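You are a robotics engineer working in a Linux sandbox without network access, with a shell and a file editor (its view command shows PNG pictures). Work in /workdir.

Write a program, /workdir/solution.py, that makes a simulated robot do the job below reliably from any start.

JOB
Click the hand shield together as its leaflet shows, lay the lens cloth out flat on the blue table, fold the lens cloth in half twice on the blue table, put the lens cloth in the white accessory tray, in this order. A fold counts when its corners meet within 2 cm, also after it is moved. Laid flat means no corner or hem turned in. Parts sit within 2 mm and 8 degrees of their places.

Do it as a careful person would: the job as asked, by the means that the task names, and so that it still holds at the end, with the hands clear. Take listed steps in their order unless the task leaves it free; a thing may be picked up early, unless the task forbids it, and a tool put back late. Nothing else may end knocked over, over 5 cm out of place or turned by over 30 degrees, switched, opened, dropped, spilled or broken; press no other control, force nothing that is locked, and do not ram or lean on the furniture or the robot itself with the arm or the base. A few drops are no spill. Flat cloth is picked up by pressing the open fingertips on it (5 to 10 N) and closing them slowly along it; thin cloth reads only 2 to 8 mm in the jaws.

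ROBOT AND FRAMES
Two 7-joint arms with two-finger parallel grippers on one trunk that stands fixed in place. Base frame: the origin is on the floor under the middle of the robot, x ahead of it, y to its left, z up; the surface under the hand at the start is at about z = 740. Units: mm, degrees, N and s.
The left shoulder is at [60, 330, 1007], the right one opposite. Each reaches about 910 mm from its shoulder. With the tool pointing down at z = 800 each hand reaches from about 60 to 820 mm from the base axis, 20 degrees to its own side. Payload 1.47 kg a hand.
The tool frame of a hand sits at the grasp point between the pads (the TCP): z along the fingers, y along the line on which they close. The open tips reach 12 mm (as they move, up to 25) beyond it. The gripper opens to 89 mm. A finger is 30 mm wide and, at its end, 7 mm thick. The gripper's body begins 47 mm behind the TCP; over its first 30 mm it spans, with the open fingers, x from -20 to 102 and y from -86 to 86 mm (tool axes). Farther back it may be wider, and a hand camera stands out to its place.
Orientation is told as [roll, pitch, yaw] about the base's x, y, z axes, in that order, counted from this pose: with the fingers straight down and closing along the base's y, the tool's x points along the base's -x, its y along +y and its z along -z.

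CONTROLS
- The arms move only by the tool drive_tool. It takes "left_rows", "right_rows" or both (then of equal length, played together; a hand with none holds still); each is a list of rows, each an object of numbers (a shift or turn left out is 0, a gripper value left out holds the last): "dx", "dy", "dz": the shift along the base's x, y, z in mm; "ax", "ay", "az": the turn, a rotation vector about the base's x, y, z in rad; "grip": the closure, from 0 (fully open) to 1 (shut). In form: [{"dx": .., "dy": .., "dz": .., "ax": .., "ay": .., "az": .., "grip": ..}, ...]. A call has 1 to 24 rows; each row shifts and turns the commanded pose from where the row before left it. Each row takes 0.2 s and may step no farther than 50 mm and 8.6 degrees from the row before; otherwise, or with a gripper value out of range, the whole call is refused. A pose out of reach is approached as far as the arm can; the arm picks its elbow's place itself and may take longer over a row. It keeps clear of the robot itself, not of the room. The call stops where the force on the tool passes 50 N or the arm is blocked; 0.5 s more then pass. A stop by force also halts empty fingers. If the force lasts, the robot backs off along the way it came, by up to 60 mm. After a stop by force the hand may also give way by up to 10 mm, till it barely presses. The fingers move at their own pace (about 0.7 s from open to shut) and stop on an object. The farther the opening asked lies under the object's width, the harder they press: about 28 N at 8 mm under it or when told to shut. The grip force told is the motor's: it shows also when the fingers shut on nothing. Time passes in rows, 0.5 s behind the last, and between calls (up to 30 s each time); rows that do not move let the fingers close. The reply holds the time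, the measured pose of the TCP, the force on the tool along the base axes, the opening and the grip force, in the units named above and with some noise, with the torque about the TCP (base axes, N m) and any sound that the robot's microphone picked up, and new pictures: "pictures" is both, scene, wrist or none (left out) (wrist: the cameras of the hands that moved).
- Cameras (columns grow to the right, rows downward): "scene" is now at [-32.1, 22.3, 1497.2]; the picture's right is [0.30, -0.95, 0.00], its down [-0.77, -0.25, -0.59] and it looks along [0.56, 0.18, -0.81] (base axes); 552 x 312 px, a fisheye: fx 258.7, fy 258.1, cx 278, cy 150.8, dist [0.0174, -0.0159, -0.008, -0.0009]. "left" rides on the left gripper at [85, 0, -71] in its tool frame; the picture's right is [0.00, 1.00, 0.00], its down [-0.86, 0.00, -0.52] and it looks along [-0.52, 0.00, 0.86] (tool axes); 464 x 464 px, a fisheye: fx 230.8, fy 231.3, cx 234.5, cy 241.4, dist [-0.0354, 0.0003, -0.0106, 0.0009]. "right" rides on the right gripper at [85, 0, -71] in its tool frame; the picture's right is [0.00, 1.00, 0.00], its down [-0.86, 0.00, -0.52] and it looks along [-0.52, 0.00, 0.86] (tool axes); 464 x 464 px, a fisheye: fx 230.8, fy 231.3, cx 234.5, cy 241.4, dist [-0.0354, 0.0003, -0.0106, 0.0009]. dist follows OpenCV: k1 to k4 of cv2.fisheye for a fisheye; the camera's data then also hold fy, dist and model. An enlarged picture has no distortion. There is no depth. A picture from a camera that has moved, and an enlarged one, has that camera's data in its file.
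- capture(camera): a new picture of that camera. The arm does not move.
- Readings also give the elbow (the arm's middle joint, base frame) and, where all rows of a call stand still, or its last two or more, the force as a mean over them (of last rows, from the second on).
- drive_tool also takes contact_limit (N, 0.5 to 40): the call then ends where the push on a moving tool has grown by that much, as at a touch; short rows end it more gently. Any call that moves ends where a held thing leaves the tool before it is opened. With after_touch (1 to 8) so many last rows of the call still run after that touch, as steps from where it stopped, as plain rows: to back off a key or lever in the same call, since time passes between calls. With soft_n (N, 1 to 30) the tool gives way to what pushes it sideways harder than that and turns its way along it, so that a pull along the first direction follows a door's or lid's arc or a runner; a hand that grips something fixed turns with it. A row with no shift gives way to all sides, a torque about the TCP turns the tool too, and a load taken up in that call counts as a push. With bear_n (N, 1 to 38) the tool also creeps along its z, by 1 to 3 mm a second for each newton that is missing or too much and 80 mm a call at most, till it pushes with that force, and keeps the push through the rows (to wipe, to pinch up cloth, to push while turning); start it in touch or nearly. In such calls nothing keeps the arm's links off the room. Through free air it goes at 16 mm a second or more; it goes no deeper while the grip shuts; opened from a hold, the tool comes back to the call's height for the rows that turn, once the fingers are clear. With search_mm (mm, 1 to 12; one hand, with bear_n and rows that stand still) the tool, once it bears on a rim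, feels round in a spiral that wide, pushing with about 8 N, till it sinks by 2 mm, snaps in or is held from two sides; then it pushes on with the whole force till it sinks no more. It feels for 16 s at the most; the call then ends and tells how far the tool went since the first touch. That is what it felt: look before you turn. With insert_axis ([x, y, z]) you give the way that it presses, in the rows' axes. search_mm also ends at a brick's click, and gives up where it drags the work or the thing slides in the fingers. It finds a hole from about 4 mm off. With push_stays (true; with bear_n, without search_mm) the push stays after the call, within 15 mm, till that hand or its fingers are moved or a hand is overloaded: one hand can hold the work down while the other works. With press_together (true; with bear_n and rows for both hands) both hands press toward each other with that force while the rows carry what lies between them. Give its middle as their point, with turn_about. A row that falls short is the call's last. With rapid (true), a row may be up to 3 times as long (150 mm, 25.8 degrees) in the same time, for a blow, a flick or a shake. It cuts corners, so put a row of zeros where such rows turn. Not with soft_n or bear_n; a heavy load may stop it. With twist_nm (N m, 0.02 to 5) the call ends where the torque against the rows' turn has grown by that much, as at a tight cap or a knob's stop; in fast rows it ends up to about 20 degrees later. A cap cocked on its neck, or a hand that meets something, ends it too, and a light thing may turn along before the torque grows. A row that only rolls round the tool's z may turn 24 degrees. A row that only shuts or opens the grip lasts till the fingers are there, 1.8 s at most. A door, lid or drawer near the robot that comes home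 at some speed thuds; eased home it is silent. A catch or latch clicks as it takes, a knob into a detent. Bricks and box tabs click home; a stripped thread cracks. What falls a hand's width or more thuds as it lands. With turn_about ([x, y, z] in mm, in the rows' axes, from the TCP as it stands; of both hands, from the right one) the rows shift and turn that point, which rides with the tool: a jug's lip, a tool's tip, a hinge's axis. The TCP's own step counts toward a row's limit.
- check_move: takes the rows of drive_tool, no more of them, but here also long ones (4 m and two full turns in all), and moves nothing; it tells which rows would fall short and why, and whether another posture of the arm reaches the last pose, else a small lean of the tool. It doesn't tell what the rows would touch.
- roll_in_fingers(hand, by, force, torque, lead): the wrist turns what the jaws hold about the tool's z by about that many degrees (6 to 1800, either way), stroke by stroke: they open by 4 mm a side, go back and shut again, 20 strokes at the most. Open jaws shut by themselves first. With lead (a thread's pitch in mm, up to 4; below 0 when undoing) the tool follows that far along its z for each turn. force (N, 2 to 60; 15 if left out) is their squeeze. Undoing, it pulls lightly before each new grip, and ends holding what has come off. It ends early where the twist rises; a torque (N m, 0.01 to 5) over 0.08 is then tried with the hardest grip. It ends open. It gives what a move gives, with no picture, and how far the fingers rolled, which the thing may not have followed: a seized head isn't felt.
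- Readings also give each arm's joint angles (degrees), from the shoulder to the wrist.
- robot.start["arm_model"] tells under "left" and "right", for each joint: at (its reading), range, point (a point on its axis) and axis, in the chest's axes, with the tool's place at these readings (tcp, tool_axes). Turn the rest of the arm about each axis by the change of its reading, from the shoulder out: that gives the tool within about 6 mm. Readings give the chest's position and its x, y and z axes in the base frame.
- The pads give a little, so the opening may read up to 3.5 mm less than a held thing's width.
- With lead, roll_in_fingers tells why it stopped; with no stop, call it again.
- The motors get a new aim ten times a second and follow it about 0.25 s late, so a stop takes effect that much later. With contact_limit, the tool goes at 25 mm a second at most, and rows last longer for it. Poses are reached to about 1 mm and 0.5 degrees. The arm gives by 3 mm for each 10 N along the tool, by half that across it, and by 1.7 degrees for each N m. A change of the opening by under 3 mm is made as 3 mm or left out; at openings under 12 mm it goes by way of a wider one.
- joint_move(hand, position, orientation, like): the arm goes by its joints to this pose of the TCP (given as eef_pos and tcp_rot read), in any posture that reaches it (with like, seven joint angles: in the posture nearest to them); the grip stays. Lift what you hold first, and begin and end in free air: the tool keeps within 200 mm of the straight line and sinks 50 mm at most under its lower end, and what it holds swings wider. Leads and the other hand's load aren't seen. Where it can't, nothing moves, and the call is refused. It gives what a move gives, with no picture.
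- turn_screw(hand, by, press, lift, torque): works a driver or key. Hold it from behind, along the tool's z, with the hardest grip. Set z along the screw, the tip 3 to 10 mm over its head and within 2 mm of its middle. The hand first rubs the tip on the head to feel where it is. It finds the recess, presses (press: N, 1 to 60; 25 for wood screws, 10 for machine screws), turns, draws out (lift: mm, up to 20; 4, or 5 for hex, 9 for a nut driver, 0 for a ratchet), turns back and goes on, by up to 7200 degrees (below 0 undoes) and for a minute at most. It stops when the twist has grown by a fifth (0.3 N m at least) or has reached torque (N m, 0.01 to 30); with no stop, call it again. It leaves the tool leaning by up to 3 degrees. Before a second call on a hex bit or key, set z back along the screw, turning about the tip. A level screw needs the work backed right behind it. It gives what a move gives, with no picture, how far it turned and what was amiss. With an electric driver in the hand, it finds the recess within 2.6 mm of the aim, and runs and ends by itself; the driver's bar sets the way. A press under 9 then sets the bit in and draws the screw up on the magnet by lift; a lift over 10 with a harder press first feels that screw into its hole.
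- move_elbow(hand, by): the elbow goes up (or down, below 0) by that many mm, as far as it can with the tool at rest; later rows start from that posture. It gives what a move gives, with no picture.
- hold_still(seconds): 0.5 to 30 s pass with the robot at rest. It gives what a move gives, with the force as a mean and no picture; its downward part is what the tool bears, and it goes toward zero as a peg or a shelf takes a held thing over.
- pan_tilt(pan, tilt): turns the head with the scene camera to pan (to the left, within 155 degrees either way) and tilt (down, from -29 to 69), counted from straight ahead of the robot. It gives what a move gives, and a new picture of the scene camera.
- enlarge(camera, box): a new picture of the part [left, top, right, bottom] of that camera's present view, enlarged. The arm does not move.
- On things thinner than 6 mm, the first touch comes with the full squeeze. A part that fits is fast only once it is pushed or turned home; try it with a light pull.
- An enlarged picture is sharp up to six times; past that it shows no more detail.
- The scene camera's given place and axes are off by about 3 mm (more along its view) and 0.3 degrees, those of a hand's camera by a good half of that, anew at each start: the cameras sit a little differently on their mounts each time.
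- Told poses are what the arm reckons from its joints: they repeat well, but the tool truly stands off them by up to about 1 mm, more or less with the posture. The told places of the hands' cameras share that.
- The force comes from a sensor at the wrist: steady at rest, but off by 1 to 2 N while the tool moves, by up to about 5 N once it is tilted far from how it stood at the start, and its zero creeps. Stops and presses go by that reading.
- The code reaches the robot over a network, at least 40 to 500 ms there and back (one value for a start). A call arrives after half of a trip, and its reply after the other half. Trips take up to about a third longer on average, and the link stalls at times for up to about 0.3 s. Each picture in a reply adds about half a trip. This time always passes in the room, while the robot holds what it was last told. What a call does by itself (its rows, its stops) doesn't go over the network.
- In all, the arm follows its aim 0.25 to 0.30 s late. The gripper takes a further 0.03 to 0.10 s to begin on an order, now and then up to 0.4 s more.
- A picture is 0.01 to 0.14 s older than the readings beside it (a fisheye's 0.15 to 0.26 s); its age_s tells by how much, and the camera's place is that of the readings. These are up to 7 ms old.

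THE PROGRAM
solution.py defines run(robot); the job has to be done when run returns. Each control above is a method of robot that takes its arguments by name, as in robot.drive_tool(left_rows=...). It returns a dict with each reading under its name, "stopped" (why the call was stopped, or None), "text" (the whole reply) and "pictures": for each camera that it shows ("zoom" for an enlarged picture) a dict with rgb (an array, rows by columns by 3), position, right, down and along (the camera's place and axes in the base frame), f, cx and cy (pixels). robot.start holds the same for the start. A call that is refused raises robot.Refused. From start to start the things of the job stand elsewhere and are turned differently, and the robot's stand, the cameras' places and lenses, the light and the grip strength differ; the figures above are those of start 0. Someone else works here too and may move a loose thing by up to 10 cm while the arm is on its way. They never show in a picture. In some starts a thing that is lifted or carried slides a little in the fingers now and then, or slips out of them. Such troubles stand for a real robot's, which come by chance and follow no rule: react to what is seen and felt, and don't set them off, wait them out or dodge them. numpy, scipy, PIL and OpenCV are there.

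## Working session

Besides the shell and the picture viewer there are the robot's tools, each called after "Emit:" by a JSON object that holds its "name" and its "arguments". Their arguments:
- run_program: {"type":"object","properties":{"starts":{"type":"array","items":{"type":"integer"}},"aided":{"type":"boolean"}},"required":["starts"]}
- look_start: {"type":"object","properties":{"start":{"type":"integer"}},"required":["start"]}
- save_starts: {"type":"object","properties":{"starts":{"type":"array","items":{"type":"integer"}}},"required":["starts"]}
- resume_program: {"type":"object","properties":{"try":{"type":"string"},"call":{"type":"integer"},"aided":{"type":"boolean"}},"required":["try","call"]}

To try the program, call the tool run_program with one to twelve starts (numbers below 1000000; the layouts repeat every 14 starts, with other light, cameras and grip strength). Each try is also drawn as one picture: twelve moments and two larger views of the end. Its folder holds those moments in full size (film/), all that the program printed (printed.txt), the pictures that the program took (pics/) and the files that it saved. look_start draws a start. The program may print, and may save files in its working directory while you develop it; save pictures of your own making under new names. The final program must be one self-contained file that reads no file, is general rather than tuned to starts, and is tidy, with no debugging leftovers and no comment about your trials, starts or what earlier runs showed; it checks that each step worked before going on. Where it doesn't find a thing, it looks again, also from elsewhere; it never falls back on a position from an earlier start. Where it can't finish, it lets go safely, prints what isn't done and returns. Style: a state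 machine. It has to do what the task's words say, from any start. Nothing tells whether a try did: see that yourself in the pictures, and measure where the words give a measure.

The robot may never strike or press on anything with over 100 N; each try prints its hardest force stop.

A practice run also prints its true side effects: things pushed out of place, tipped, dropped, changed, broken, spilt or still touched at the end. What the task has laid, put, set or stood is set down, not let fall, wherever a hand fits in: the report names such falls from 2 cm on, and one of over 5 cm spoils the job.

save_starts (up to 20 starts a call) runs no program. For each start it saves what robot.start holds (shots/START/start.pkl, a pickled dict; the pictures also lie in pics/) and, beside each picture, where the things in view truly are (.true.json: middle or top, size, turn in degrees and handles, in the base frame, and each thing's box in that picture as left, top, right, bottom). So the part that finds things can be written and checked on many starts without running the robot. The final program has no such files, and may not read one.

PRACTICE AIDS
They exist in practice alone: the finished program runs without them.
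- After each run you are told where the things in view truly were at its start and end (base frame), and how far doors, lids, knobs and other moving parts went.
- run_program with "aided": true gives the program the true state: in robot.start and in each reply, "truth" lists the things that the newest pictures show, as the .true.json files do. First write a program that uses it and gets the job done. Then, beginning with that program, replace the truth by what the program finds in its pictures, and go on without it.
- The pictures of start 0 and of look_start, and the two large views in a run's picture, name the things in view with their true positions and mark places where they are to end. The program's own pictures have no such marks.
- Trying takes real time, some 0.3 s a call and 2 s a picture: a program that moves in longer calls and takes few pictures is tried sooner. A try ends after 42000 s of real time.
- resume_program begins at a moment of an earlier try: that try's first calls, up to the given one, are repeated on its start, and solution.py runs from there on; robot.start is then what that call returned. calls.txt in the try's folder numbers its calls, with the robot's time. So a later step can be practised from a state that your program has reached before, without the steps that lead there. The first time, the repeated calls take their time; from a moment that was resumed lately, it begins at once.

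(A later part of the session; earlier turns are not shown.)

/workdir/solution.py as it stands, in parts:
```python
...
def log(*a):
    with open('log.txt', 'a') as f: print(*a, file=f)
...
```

View /workdir/pics/m.png

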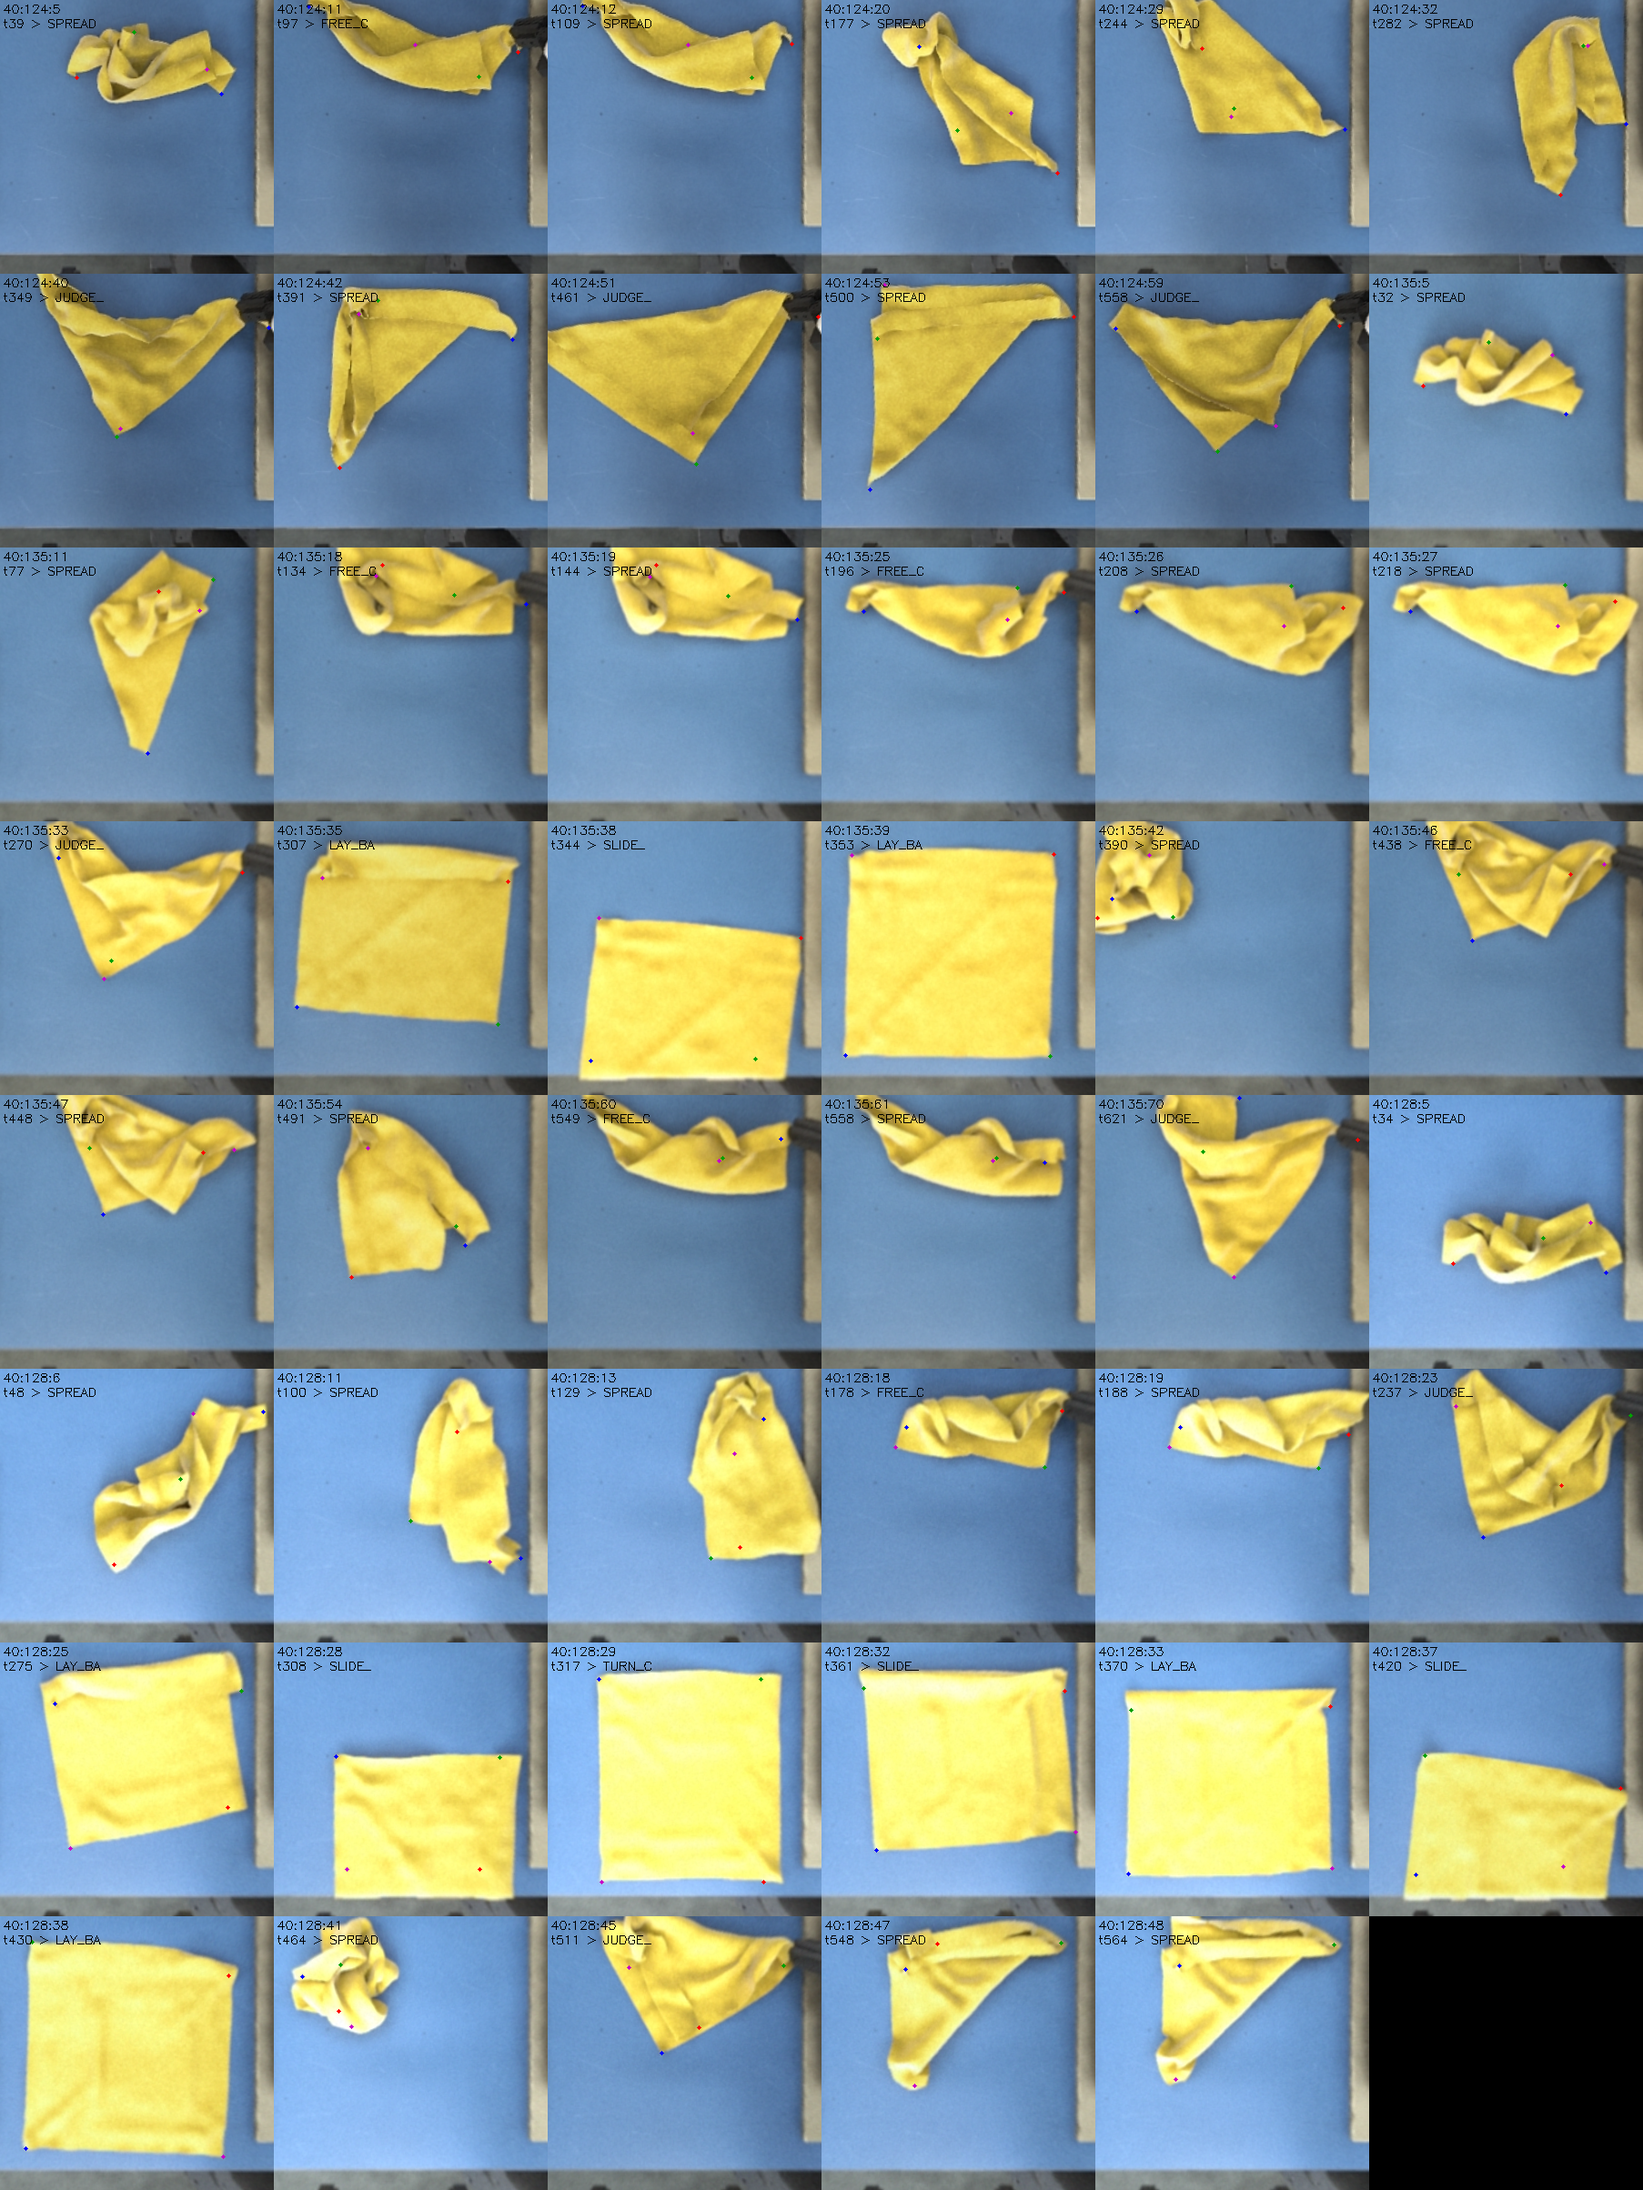

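```bash
cd /workdir/dev; cat > v35.py <<'E'
import glob,re,sys,numpy as np
def K(l):
    m=re.search(r'cloth (\[\[.*?\]\])',l); return np.array(eval(m[1])) if m else None
for d in sorted(sum([glob.glob('/workdir/runs/%s_start*'%r) for r in sys.argv[1:]],[])):
    L=[l.rstrip() for l in open(d+'/log.txt') if not l.startswith('t')]
    idx=[i for i,l in enumerate(L) if l.startswith('== SPREAD')]
    for n,i in enumerate(idx):
        j=next((k for k in range(i+1,len(L)) if L[k].startswith('==') and 'JUDGE' not in L[k] and 'FREE' not in L[k]),len(L)-1)
        out=[]; last=next((K(l) for l in L[i::-1] if K(l) is not None),None)
        for l in L[i:j]:
            if K(l) is not None: last=K(l)
            m=re.match(r'  pinch (\d+) (\w)\[ *(-?\d+) +(-?\d+)\]=([\d.]+)',l)
            if m:
                p=np.array([int(m[3]),int(m[4])]); dd=np.sort(np.linalg.norm(last[:,:2]-p,axis=1))[:2]
                out.append('%s %4.1f (%3d,%3d)'%(m[2],float(m[5]),*dd))
            if l.startswith('  stretch'): out.append('span '+l.split()[1])
            if l.startswith('!!'): out.append(l[:28])
        print(d[-3:],n,'OK ' if L[j].split()[1][:3] in('LAY','SLI','FOL','TUR') else '-- ',' | '.join(out))
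E
python3 v35.py 038 039 040
```

```text
100 0 --  l  3.5 ( 41, 95) | !! no corner trails within r
100 1 --  l  3.2 ( 23, 47) | !! no corner trails within r
100 2 --  l  2.6 (104,113) | !! no corner trails within r
100 3 --  l  1.9 ( 28, 41) | !! no corner trails within r
100 4 --  l  2.6 ( 78, 81) | !! no corner trails within r
100 5 --  l  4.5 ( 31, 65) | !! no corner trails within r
100 6 --  l  1.9 ( 14, 32) | !! no corner trails within r
100 7 OK  l  7.7 ( 43, 78) | r  1.9 ( 39,112) | l  2.6 ( 38, 41) | span 229
101 0 OK  l  1.9 ( 35, 50) | r  2.4 ( 30,168) | l  1.9 ( 17, 42) | span 225
101 1 OK  l  3.2 ( 57,114) | r  1.9 ( 31,149) | l  2.7 ( 40, 62) | span 242
102 0 OK  l  3.2 ( 23, 30) | r  2.0 ( 36,125) | l  2.8 ( 31, 82) | span 189
103 0 --  l  2.4 ( 20, 35) | r  2.8 ( 35, 44) | !! the cloth is still double
103 1 OK  l  2.4 ( 85,113) | r  2.0 ( 38, 80) | l  2.0 ( 43,116) | span 216
103 2 --  l  2.0 ( 93, 99) | r  2.0 ( 46, 80) | !! the cloth is still double
103 3 --  l  2.0 ( 34, 77) | r  2.8 ( 43, 97) | l  2.4 ( 45, 76) | span 262
103 4 --  l  2.4 ( 68, 72) | !! no corner trails within r
103 5 --  l 10.4 ( 45, 63) | r  2.0 ( 31, 73) | l  2.8 ( 42,115) | span 240
104 0 --  l  3.7 ( 12, 34) | r  3.7 ( 34, 39) | !! the cloth is still double
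104 1 --  l  4.4 ( 24, 44) | !! no corner trails within r
104 2 OK  l  3.1 ( 21, 64) | r  0.0 ( 21,131) | r  2.0 ( 24,127) | l  2.4 ( 36, 76) | span 210
104 3 --  l 10.5 ( 34, 80) | !! no corner trails within r
104 4 --  l  2.7 ( 23, 38) | !! no corner trails within r
104 5 --  l  2.0 ( 43, 90) | r  2.0 ( 26, 59) | l  2.4 ( 42,148) | span 209
105 0 --  l  2.8 ( 15, 30) | r  3.2 ( 32,108) | !! the cloth is still double
105 1 --  l  2.0 ( 89, 96) | r  2.0 ( 32,104) | !! the cloth is still double
105 2 --  l  2.8 ( 29, 75) | !! no corner trails within r
105 3 --  l  2.0 ( 33, 39) | !! no corner trails within r
105 4 OK  l  9.5 (  5, 34) | r  2.0 ( 26, 78) | l  2.5 ( 42,138) | span 236
106 0 OK  l  3.3 ( 32, 55) | r  2.0 ( 36, 83) | l  2.4 ( 36, 64) | span 228
106 1 OK  l  2.0 (104,132) | r  1.5 ( 32, 46) | l  2.0 ( 38,133) | span 212
107 0 --  l  4.0 ( 31, 54) | r  2.3 ( 34, 40) | !! the cloth is still double
107 1 OK  l  2.9 ( 39, 52) | r  2.0 ( 13, 32) | l  2.3 ( 41, 94) | span 179
107 2 --  l  2.0 ( 96,193) | r  2.0 ( 34, 56) | !! the cloth is still double
108 0 OK  l  2.5 (  6, 29) | r  2.0 ( 32, 56) | l  2.5 ( 42, 67) | span 226
108 1 --  l  2.5 (129,129) | !! no corner trails within r
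108 2 --  l  2.8 ( 96,131) | !! no corner trails within r
108 3 OK  l  8.7 ( 19, 27) | r  2.5 ( 38, 52) | l  2.5 ( 43,182) | span 213
110 0 --  l  2.8 ( 72, 83) | !! no corner trails within r
110 1 --  l  3.6 ( 43, 46) | !! no corner trails within r
110 2 --  l  2.4 ( 53,101) | !! no corner trails within r
110 3 --  l  4.8 ( 21, 38) | !! no corner trails within r
110 4 --  l  2.4 ( 15, 39) | r  3.6 ( 49, 54) | l  3.6 ( 25, 37) | span 182
110 5 OK  l  2.0 ( 11, 71) | r  2.0 ( 32,154) | l  2.4 ( 50, 64) | span 210
111 0 OK  l  3.2 ( 22, 31) | r  1.9 ( 40, 46) | l  3.2 ( 44, 97) | span 224
111 1 --  l  1.9 ( 87,197) | r  1.9 ( 57, 59) | !! the cloth is still double
111 2 --  l  2.7 ( 36,115) | r  2.4 ( 64,126) | l  1.9 ( 41, 51) | span 224
112 0 OK  l  2.8 ( 32, 33) | r  2.1 ( 47, 60) | l  2.1 ( 39, 65) | span 243
113 0 OK  l  1.9 ( 17, 80) | r  1.9 ( 33,129) | l  1.9 ( 35, 79) | span 240
113 1 OK  l  1.6 ( 18, 58) | r  1.9 ( 27,111) | l  2.4 ( 40, 85) | span 231
114 0 OK  l  2.1 ( 34, 64) | r  2.1 ( 31, 93) | l  2.1 ( 39,165) | span 222
114 1 --  l  2.1 ( 91,200) | !! no corner trails within r
114 2 --  l  3.2 ( 18, 43) | r  8.5 ( 34,109) | !! more than one corner trai
114 3 --  l  2.1 ( 48, 69) | r  2.1 ( 31,111) | l  2.1 ( 42, 73) | span 205 | !! the cloth has slipped fro
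114 4 OK  l  1.6 ( 17,137) | r  1.6 ( 38,116) | l  2.3 ( 29, 34) | span 247
115 0 --  l  2.1 ( 37,100) | r  2.1 ( 33,109) | !! the cloth is still double
115 1 OK  l  2.1 ( 11,103) | r  2.1 ( 46,115) | l  2.1 (  6, 37) | span 210
116 0 --  l  3.2 ( 31, 47) | !! no corner trails within r
116 1 OK  l  2.0 ( 27, 82) | r  2.0 ( 30, 54) | l  2.0 ( 35,135) | span 231
117 0 --  l  2.7 ( 31, 37) | !! no corner trails within r
117 1 --  l  2.0 ( 45,100) | r  3.1 ( 56, 97) | !! more than one corner trai
117 2 OK  l  2.0 ( 23,125) | r  2.0 ( 30, 96) | l  2.0 ( 33, 40) | span 228
117 3 --  l  1.7 ( 83,156) | r  2.0 ( 25, 33) | l  2.4 ( 43, 94) | span 185
118 0 --  l  3.2 ( 28, 35) | !! no corner trails within r
118 1 OK  l  1.5 ( 59, 73) | r  1.5 ( 34,112) | l  2.1 ( 38, 74) | span 246
119 0 --  l  2.3 ( 25, 26) | !! no corner trails within r
119 1 OK  l  1.6 ( 85, 86) | r  2.3 ( 32,122) | l  2.3 ( 25, 41) | span 230
120 0 OK  l  2.9 ( 34,103) | r  1.3 ( 33,129) | l  1.9 ( 39, 60) | span 249
120 1 --  l  1.9 ( 13,254) | r  0.0 ( 28,116) | r  2.9 ( 32,109) | !! more than one corner trai
120 2 --  l  3.2 ( 23,132) | r  1.9 ( 34, 95) | !! the cloth is still double
121 0 OK  l  2.3 ( 61, 78) | r  2.0 ( 38, 90) | l  2.0 ( 26, 38) | span 247
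121 1 --  l  1.6 ( 84,205) | !! no corner trails within r
122 0 --  l  2.5 ( 48, 73) | r  1.9 ( 32, 55) | !! the cloth is still double
122 1 --  l  0.0 ( 43,158) | !! the fingers have not caug
122 2 --  l  1.9 ( 44, 45) | r  1.9 ( 32, 69) | !! the cloth is still double
122 3 OK  l  5.6 ( 49, 86) | r  1.6 ( 30, 76) | l  1.9 ( 40,106) | span 194
122 4 --  l  1.9 ( 38,179) | r  1.9 ( 31, 91) | l  3.1 ( 42, 78) | span 201
122 5 --  l  3.1 ( 33, 87) | !! no corner trails within r
122 6 --  l  1.9 ( 23, 63) | r  2.5 ( 30,113) | l  2.5 ( 19, 55) | span 197
123 0 OK  l  1.9 ( 26, 33) | r  2.6 ( 32, 38) | l  2.6 ( 43,176) | span 185
123 1 --  l  1.6 ( 88,148) | r  2.6 ( 25, 67) | l  2.6 ( 53, 66) | span 198
123 2 OK  l  1.9 ( 17,126) | r  7.7 ( 29,119) | !! more than one corner trai
124 0 --  l  7.5 ( 31, 37) | r  2.1 ( 31, 86) | !! the cloth is still double
124 1 --  l  2.1 ( 84, 87) | r  3.9 ( 44, 67) | !! more than one corner trai
124 2 --  l  2.1 ( 33, 73) | r  3.9 ( 61, 89) | !! more than one corner trai
124 3 --  l  2.9 ( 41, 51) | !! no corner trails within r
124 4 --  l  2.1 ( 18,118) | r  2.1 ( 41,140) | l  5.2 ( 25, 37) | span 214
124 5 --  l  2.1 ( 34,188) | r  2.3 ( 42,109) | l  2.1 (  9, 40) | span 231
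124 6 --  l  9.1 ( 35,186) | r  2.1 ( 29,119) | l  2.1 ( 40, 74) | span 256
125 0 --  l  0.0 ( 16, 46) | !! the fingers have not caug
125 1 OK  l  2.4 ( 15, 99) | r  1.6 ( 35,106) | l  0.0 ( 34,126) | l  2.0 ( 45,120) | span 242
125 2 --  l  2.4 (131,137) | r  2.4 ( 20, 32) | !! the cloth is still double
125 3 OK  l  2.0 ( 14, 17) | r  2.0 ( 30, 97) | l  2.0 ( 37,152) | span 262
126 0 --  l  2.2 ( 38, 40) | !! no corner trails within r
126 1 OK  l  1.9 ( 26,100) | r  2.2 ( 31, 41) | l  1.5 ( 46,119) | span 223
126 2 --  l  0.0 (137,156) | !! the fingers have not caug
126 3 --  l  1.9 (125,148) | r  0.0 ( 30, 97) | r  2.2 ( 33,113) | l  1.9 ( 55, 94) | span 186
126 4 --  l  1.5 ( 26,127) | r  2.2 ( 36, 84) | l  1.5 ( 66,132) | span 262
126 5 --  l  1.9 ( 96, 98) | r  1.9 ( 31,103) | l  1.9 ( 45, 67) | span 192
127 0 OK  l  1.9 ( 16, 82) | r  2.6 ( 30,143) | l  1.6 ( 26, 36) | span 225
127 1 --  l  1.9 ( 15, 16) | r  1.9 ( 31, 67) | !! the cloth is still double
127 2 --  l  0.0 ( 22,229) | !! the fingers have not caug
127 3 --  l  2.9 ( 77, 80) | r  2.9 ( 25, 33) | !! more than one corner trai
127 4 --  !! stopped in row 1 (left ha
127 5 OK  l  2.6 ( 62, 67) | r  1.9 ( 32, 64) | l  1.6 ( 37, 48) | span 251
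128 0 --  !! stopped in row 1 (left ha
128 1 --  l  2.0 (  8,152) | r  3.2 ( 24, 29) | !! more than one corner trai
128 2 --  l  2.3 ( 25, 33) | !! no corner trails within r
128 3 --  l  1.6 ( 65, 83) | r  2.0 ( 29, 72) | !! the cloth is still double
128 4 OK  l  2.0 ( 17, 21) | r  2.0 ( 58, 76) | l  2.0 ( 35,100) | span 242
128 5 --  l  6.8 ( 34, 51) | r  2.0 ( 30, 86) | l  2.3 ( 35, 38) | span 200
128 6 --  l  0.0 ( 18,155) | !! the fingers have not caug
128 7 --  l  2.3 ( 15,180) | r  2.9 ( 18,149) | !! more than one corner trai
129 0 OK  l  2.3 ( 38,101) | r  2.1 ( 30,113) | l  1.7 ( 26, 33) | span 262
129 1 OK  l  2.1 ( 11, 15) | r  2.1 ( 30,141) | l  2.1 ( 33, 38) | span 253
130 0 --  l  2.9 ( 31, 46) | !! no corner trails within r
130 1 OK  l  1.9 ( 53, 82) | r  2.4 ( 30,116) | l  2.9 ( 42, 44) | span 239
130 2 OK  l  2.9 (  4, 12) | r  1.9 ( 31, 39) | l  1.9 ( 38,148) | span 249
130 3 --  l  3.1 ( 26,149) | r  1.6 ( 31, 69) | l  1.6 ( 37, 41) | span 241
132 0 --  l  3.5 ( 30, 31) | !! no corner trails within r
132 1 OK  l  1.6 ( 58, 75) | r  1.9 ( 36, 55) | l  1.6 ( 37,123) | span 212
132 2 OK  l  2.4 (100,133) | r  1.6 ( 31, 41) | l  1.6 ( 56, 77) | span 194
133 0 --  l  2.7 ( 24, 26) | r  1.5 ( 38, 95) | l  2.4 ( 47, 84) | span 174
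133 1 OK  l  2.1 ( 12,137) | r  0.0 ( 33,183) | r  0.0 ( 34,176) | r  2.4 ( 33,165) | l  2.1 ( 26, 38) | span 262
133 2 --  l  2.1 (180,189) | !! no corner trails within r
133 3 --  l  2.7 (164,165) | r  2.4 ( 57, 62) | !! the cloth is still double
133 4 --  l  2.7 (129,136) | !! no corner trails within r
134 0 --  l  2.7 ( 33,103) | r  2.3 ( 71, 90) | l  0.0 ( 24, 35) | l  3.1 ( 35, 45) | span 191
134 1 OK  l  2.0 ( 32,150) | r  2.3 ( 30, 82) | l  2.0 ( 26, 40) | span 242
135 0 --  l  3.2 ( 33,103) | !! no corner trails within r
135 1 --  l  2.4 ( 10, 40) | r  1.6 ( 43, 52) | !! the cloth is still double
135 2 --  l  2.0 ( 14, 99) | r  2.4 ( 30,113) | !! the cloth is still double
135 3 --  !! stopped in row 3 (left ha
135 4 OK  l  2.4 (  2,210) | r  2.0 ( 30,131) | l  1.6 (  8, 36) | span 240
135 5 --  l  3.2 ( 12, 79) | r  2.0 ( 31, 62) | !! the cloth is still double
135 6 --  l  2.0 (  7, 63) | !! no corner trails within r
135 7 --  l  2.8 ( 12,153) | r  2.0 ( 32,106) | !! the cloth is still double
135 8 --  l  2.8 ( 36, 97) | r  2.4 ( 36,124) | l  1.6 ( 33,151) | span 222
```

```bash
cd /workdir/dev; for s in 128 135; do echo == $s; grep -B14 -A6 '!! stopped in row . (right hand): the held' ../runs/040_start$s/log.txt | cut -c1-330 | head -24; done; grep -B8 -A2 '!! stopped in row 1 (left hand): the held' ../runs/040_start125/log.txt ../runs/040_start129/log.txt | cut -c30-330
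```

```text
== 128
  shape t430 area 0.94 rect [[12,45],[27,333],[322,318],[307,30]] size [296. 289.  -3.] misfit [22. 11.  5.]
== LAY_BACK t430
t432.9 l [367.1,625.0,861.0] [0.0,12.0,135.3] F[-0.4,-0.3,0.2] T[0.06,-0.05,0.03] w40.9/0.0 J[-16,1,-32,134,17,46,-106] r [353.6,389.5,864.3] [0.1,20.9,-113.9] F[-1.1,-0.4,-0.7] T[0.09,-0.17,-0.06] w40.9/0.0 J[59,56,15,56,-17,47,9]  
t434.5 r [353.7,389.3,863.2] [0.1,20.9,-113.9] F[-1.2,-0.4,-0.6] T[0.1,-0.18,-0.06] w40.9/0.1 J[59,57,15,56,-17,47,9]  
  pic 039_take_corners cloth [[272,40,1],[314,316,15],[24,330,1],[13,48,3]] top 15 open 0.96 pairs 279 282 | 290 259 all 403
t435.4  
  pic 040_take_corners cloth [[272,40,1],[314,316,15],[24,330,1],[13,48,3]] top 15 open 0.96 pairs 279 282 | 290 259 all 403
t437.6 l [367.6,624.8,769.9] [-0.1,12.0,135.3] F[-0.4,-0.4,0.2] T[0.07,-0.06,0.03] w40.9/0.0 J[-19,15,-27,136,34,34,-120] r [358.5,378.0,771.4] [0.1,20.1,-113.9] F[-1.1,-0.4,-0.7] T[0.09,-0.17,-0.06] w40.9/0.0 J[59,62,13,60,-18,38,10]  
t438.8 l [368.2,625.8,767.6] [0.0,11.9,135.3] F[-1.3,-2.4,9.4] T[0.0,0.1,0.06] w41.2/1.8 J[-19,16,-26,135,35,34,-120] r [359.4,380.0,768.6] [-0.1,20.5,-113.9] F[-2.1,-2.0,7.0] T[0.06,-0.07,-0.04] w41.2/0.6 J[59,63,13,60,-18,37,10]  
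t444.6 l [368.5,626.6,768.2] [-0.2,11.7,135.2] F[-0.8,-1.5,9.9] T[0.08,0.04,0.04] w2.0/27.7 J[-19,16,-26,135,35,34,-120] r [361.3,380.1,769.1] [0.1,20.6,-113.9] F[0.2,-0.8,6.6] T[0.07,-0.22,-0.04] w1.6/3.5 J[59,63,13,59,-18,37,10]  
t445.7 l [367.7,624.7,775.2] [0.1,11.8,135.2] F[-0.2,-0.4,0.1] T[0.06,-0.02,0.03] w2.0/28.5 J[-19,15,-27,136,33,35,-119] r [358.3,378.6,772.5] [-0.1,19.9,-113.9] F[-0.9,-0.3,-0.9] T[0.1,-0.15,-0.05] w1.3/3.2 J[59,62,14,60,-18,38,10]  
  pinch 41 r[43 65]=1.3 l[ 52 301]=2.0
t447.4 l [367.3,624.8,815.2] [0.1,11.8,135.2] F[-0.3,-0.4,0.1] T[0.04,-0.04,0.03] w2.0/27.6 J[-17,8,-30,136,25,40,-112] r [358.2,378.0,811.2] [0.0,19.9,-113.9] F[-1.1,-0.4,-0.6] T[0.11,-0.17,-0.06] w1.3/3.2 J[58,59,14,60,-18,42,9]  
t450.9 l [553.8,600.7,1079.6] [-0.1,0.0,134.8] F[-0.5,-0.5,-0.3] T[0.08,-0.06,0.02] w2.0/28.0 J[-10,19,-23,75,7,86,-78] r [544.8,352.0,1071.2] [7.0,50.6,-111.0] F[-2.2,0.0,-1.3] T[0.13,-0.29,-0.24] w0.0/0.0 J[42,47,19,57,-14,26,-6] stopped in row 8 (right hand): the held thing left the tool; the comma 
!! stopped in row 8 (right hand): the held thing left the tool; the commanded pose is now the measured one
== FREE_CLOTH t451
t451.4 l [553.8,600.5,1079.6] [-0.1,0.0,134.8] F[-0.5,-0.4,-0.3] T[0.05,-0.07,0.02] w2.0/28.0 J[-10,19,-23,75,7,86,-78] r [545.0,351.8,1071.1] [7.0,50.6,-111.0] F[-2.2,0.0,-1.2] T[0.13,-0.28,-0.24] w0.0/0.1 J[42,47,19,57,-14,26,-6] stopped in row 1 (right hand): the held thing left the tool; the comma 
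!! stopped in row 1 (right hand): the held thing left the tool; the commanded pose is now the measured one
== FREE_CLOTH t451
t454.6 l [589.5,599.5,813.1] [-0.1,0.0,134.8] F[-0.4,-0.2,-0.1] T[0.04,-0.05,0.03] w2.0/28.3 J[-11,35,-18,96,13,50,-80]  
t457.4 l [589.9,599.4,882.7] [-0.1,0.0,134.8] F[-0.3,-0.5,0.1] T[0.07,-0.03,0.0] w44.8/0.0 J[-9,29,-21,92,12,59,-79]  
t459.8 l [589.8,599.3,882.4] [-0.1,0.0,134.8] F[-0.3,-0.4,0.0] T[0.06,-0.05,0.0] w44.8/0.0 J[-9,29,-21,92,12,59,-79] r [329.4,162.9,913.9] [-6.2,13.8,-115.3] F[-1.0,-0.7,-0.5] T[0.12,-0.16,-0.06] w0.0/0.0 J[30,13,30,115,0,39,-6]  
t461.7 r [329.2,89.6,1015.2] [-0.1,0.1,-134.9] F[-0.4,-0.4,-0.4] T[0.07,-0.06,-0.01] w0.0/0.0 J[30,4,27,104,-2,71,13]  
== JUDGE_CLOTH t462
== 135
== LAY_BACK t353
t356.7 l [365.4,629.7,861.6] [0.1,11.9,135.1] F[-0.1,-0.4,0.1] T[0.07,0.0,0.01] w40.4/0.1 J[-18,2,-30,133,17,46,-106] r [357.9,386.5,864.1] [0.2,20.5,-114.0] F[1.2,1.0,-0.7] T[-0.1,0.17,0.04] w41.2/0.0 J[46,64,45,53,-48,56,20]  
t358.4 r [358.1,386.4,864.2] [0.2,20.5,-114.1] F[1.4,0.9,-0.6] T[-0.09,0.2,0.06] w41.2/0.1 J[46,64,45,53,-48,55,20]  
  pic 040_take_corners cloth [[309,34,1],[21,41,4],[21,332,1],[308,324,1]] top 11 open 0.99 pairs 288 287 | 291 290 all 414
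t360.2 l [364.9,630.6,861.7] [0.1,11.9,135.1] F[-0.1,-0.4,0.1] T[0.07,-0.01,-0.01] w40.4/0.0 J[-18,2,-30,133,17,46,-106] r [358.2,386.4,863.0] [0.2,20.5,-114.1] F[1.4,1.2,-0.6] T[-0.15,0.2,0.05] w41.2/0.1 J[46,64,45,53,-48,55,20]  
  pic 041_take_corners cloth [[309,34,1],[21,41,4],[21,332,1],[308,324,1]] top 11 open 0.99 pairs 288 287 | 291 290 all 414
t361.6 l [365.3,628.2,769.6] [0.2,11.9,135.1] F[0.0,0.0,0.0] T[0.01,0.0,-0.01] w40.4/0.1 J[-21,16,-26,135,34,35,-120] r [363.8,376.7,772.3] [0.1,19.7,-114.1] F[1.4,1.4,-0.2] T[-0.17,0.19,0.04] w41.2/0.0 J[45,70,41,57,-50,47,21]  
t362.9 l [365.6,628.6,767.5] [0.0,11.7,135.1] F[-1.4,-1.9,11.0] T[0.06,0.21,0.0] w41.2/1.7 J[-21,16,-25,135,34,34,-120] r [364.8,377.6,768.3] [0.2,20.0,-114.1] F[0.6,0.6,6.5] T[-0.21,0.1,0.03] w41.6/0.7 J[46,70,40,56,-50,46,21]  
t368.7 l [366.8,628.4,768.1] [-0.4,11.6,134.9] F[0.0,-2.3,10.0] T[0.1,0.02,-0.01] w2.4/27.9 J[-21,16,-25,135,34,34,-120] r [364.9,378.8,769.3] [0.1,20.0,-114.1] F[0.8,3.3,6.1] T[-0.09,0.14,0.05] w2.0/3.8 J[46,70,40,56,-50,46,21]  
t369.8 l [364.9,627.3,774.5] [0.0,11.7,135.0] F[-0.3,-1.9,-0.1] T[0.01,-0.03,-0.02] w2.4/28.2 J[-21,15,-26,136,32,35,-119] r [364.0,376.5,773.1] [0.1,19.6,-114.0] F[1.0,2.5,-0.8] T[-0.07,0.14,0.05] w2.0/3.9 J[46,69,40,57,-50,47,21]  
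  pinch 41 r[49 61]=2.0 l[ 49 302]=2.4
t370.6 l [365.1,626.7,814.7] [0.1,11.8,135.1] F[0.2,-2.2,0.1] T[0.06,0.03,-0.02] w2.4/28.0 J[-19,8,-29,136,25,40,-112] r [363.9,376.0,811.8] [0.2,19.5,-114.0] F[1.3,2.2,-2.2] T[-0.01,0.15,0.07] w2.0/2.9 J[45,66,42,57,-48,50,20]  
t373.8 l [555.0,606.6,1080.6] [0.1,0.2,135.1] F[-0.2,-2.5,-0.2] T[0.08,-0.01,-0.02] w2.4/27.9 J[-12,20,-22,73,8,87,-78] r [546.0,353.9,1071.4] [7.0,50.5,-110.8] F[3.6,4.2,-1.5] T[-0.09,0.27,0.25] w2.0/3.2 J[30,55,48,53,-48,34,7]  
t374.7 l [554.0,620.4,1080.5] [0.1,0.1,135.2] F[-0.1,-0.5,-0.5] T[0.1,-0.02,0.01] w2.4/27.9 J[-13,21,-23,71,8,88,-80] r [545.9,353.4,1071.7] [7.0,50.5,-110.8] F[3.4,2.8,-1.4] T[-0.13,0.26,0.2] w0.8/0.1 J[30,55,48,53,-48,33,7] stopped in row 2 (right hand): the held thing left the tool; the comma 
!! stopped in row 2 (right hand): the held thing left the tool; the commanded pose is now the measured one
== FREE_CLOTH t375
t378.0 l [590.4,619.0,813.8] [0.0,0.1,135.2] F[0.2,0.0,0.0] T[0.01,0.04,-0.02] w2.4/27.6 J[-14,36,-17,93,13,52,-81]  
t380.0 l [590.4,619.2,882.7] [0.0,0.2,135.2] F[0.2,-0.6,-0.4] T[0.08,0.04,-0.02] w44.4/0.1 J[-12,31,-20,89,12,60,-81]  
t382.6 l [590.8,619.4,883.5] [0.0,0.2,135.2] F[-0.1,-0.4,0.1] T[0.07,-0.01,-0.02] w44.4/0.1 J[-12,31,-20,89,12,61,-80] r [330.7,164.9,915.1] [-6.3,13.8,-114.9] F[0.8,1.1,-0.8] T[-0.11,0.14,0.04] w0.8/0.1 J[-2,28,67,113,-27,43,12]  
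t383.5 r [330.5,165.6,915.0] [-6.3,13.8,-114.9] F[0.8,0.9,-0.7] T[-0.09,0.12,0.04] w0.8/0.1 J[-1,28,67,113,-27,44,12]  
t385.8 r [330.3,92.1,1015.6] [-0.1,-0.1,-134.8] F[0.0,-0.2,-0.4] T[0.03,0.01,0.0] w0.8/0.0 J[55,4,1,103,0,72,12]  
t303.2 l [414.1,364.4,796.1] [0.2,2.9,-82.4] F[0.0,-0.5,-0.5] T[0.07,0.0,0.01] w40.0/0.1 J[-89,-36,90,148,51,44,56]  
  pic 022_look cloth [[294,213,8],[297,196,1],[2,174,1],[3,177,1]] top 20 open 0.50 pairs 18 3 | 295 293 all 295
  hems [ 46. 180.] 10.4
t307.3 l [420.6,321.6,805.4] [0.0,0.1,-172.2] F[0.0,-0.2,-0.8] T[0.04,0.0,0.0] w44.0/0.0 J[-77,-15,82,149,27,35,-10]  
t308.8 l [420.8,322.1,767.5] [0.0,-0.1,-172.0] F[0.1,-0.2,-0.4] T[0.03,0.01,0.0] w44.0/0.1 J[-104,-14,110,150,30,28,-12] r [379.0,-57.6,1014.7] [0.2,0.1,-135.2] F[0.4,0.2,0.1] T[-0.04,0.07,-0.02] w26.0/0.0 J[85,-15,-40,120,-10,71,4]  
t310.5 l [422.6,321.6,765.1] [-0.1,0.1,-171.9] F[-3.0,0.2,12.5] T[0.12,0.06,0.02] w44.8/2.0 J[-106,-15,112,149,32,27,-13] r [378.8,-58.0,1015.0] [0.2,0.1,-135.2] F[0.3,-0.1,0.2] T[0.0,0.05,-0.01] w26.0/0.0 J[85,-15,-40,120,-10,71,4]  
t312.5 l [424.5,322.3,766.8] [0.1,0.3,-172.2] F[-0.5,0.3,15.3] T[0.15,0.02,-0.01] w18.8/1.1 J[-106,-15,112,149,31,27,-14]  
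t313.7 l [420.3,321.7,791.3] [0.4,0.0,-172.2] F[0.0,-0.4,-0.6] T[0.05,0.0,0.0] w22.4/0.1 J[-86,-10,90,150,21,30,-7] r [379.2,-57.9,1014.9] [0.2,0.0,-135.3] F[0.2,-0.2,0.2] T[0.02,0.04,-0.01] w26.0/0.1 J[85,-15,-40,120,-10,71,4] stopped in row 1 (left hand): the held thing left the tool; the comman 
!! stopped in row 1 (left hand): the held thing left the tool; the commanded pose is now the measured one
== FREE_CLOTH t314
t316.0 l [420.7,322.0,861.5] [0.4,0.1,-172.2] F[0.3,-0.2,-0.7] T[0.03,0.04,-0.01] w45.2/0.0 J[-61,-24,62,146,29,48,-13]  

t288.2 l [387.5,519.2,796.5] [-0.1,3.2,-82.0] F[0.0,-0.1,0.1] T[0.01,-0.01,0.0] w40.3/0.1 J[-28,1,0,148,-6,29,74]  
  pic 027_look cloth [[259,209,8],[266,199,1],[-3,167,1],[10,176,4]] top 27 open 0.47 pairs 14 16 | 270 251 all 270
  hems [ 68.  182.7] 2.0
t291.4 l [393.6,476.2,806.1] [-0.2,0.2,-172.2] F[-0.5,0.3,0.1] T[-0.06,-0.08,0.01] w44.3/0.2 J[-24,-2,0,150,0,31,-15]  
t292.4 l [393.1,476.6,768.5] [-0.1,0.1,-172.0] F[0.3,0.0,0.4] T[-0.02,0.04,0.01] w44.3/0.1 J[-24,4,0,151,0,24,-15]  
t293.6 l [394.0,477.1,765.3] [-0.1,0.2,-172.1] F[-2.4,-1.0,9.6] T[-0.05,0.08,0.0] w44.7/1.7 J[-24,5,0,151,0,23,-15] r [330.3,93.9,1012.7] [-0.2,-0.3,-134.7] F[0.5,0.7,-0.1] T[-0.1,0.07,0.0] w50.0/0.0 J[22,6,37,103,-3,71,15]  
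t295.2 l [396.6,477.7,766.8] [-0.2,0.4,-172.1] F[-0.1,-0.9,12.8] T[-0.02,0.06,0.01] w20.8/1.9 J[-24,5,0,150,0,23,-15]  
t296.0 l [393.7,476.9,790.8] [-0.2,0.3,-172.1] F[0.3,-0.3,0.2] T[0.04,0.03,0.01] w22.9/0.1 J[-24,0,0,150,0,28,-15] r [330.5,94.1,1012.7] [-0.2,-0.3,-134.7] F[0.3,0.5,0.1] T[-0.07,0.05,0.0] w50.0/0.0 J[22,6,37,103,-3,72,15] stopped in row 1 (left hand): the held thing left the tool; the comman 
!! stopped in row 1 (left hand): the held thing left the tool; the commanded pose is now the measured one
== FREE_CLOTH t296
t297.8 l [393.9,476.8,860.9] [-0.2,0.4,-172.1] F[0.1,0.0,-0.3] T[-0.01,0.01,0.01] w44.7/0.0 J[-23,-10,0,147,0,42,-15]  
```

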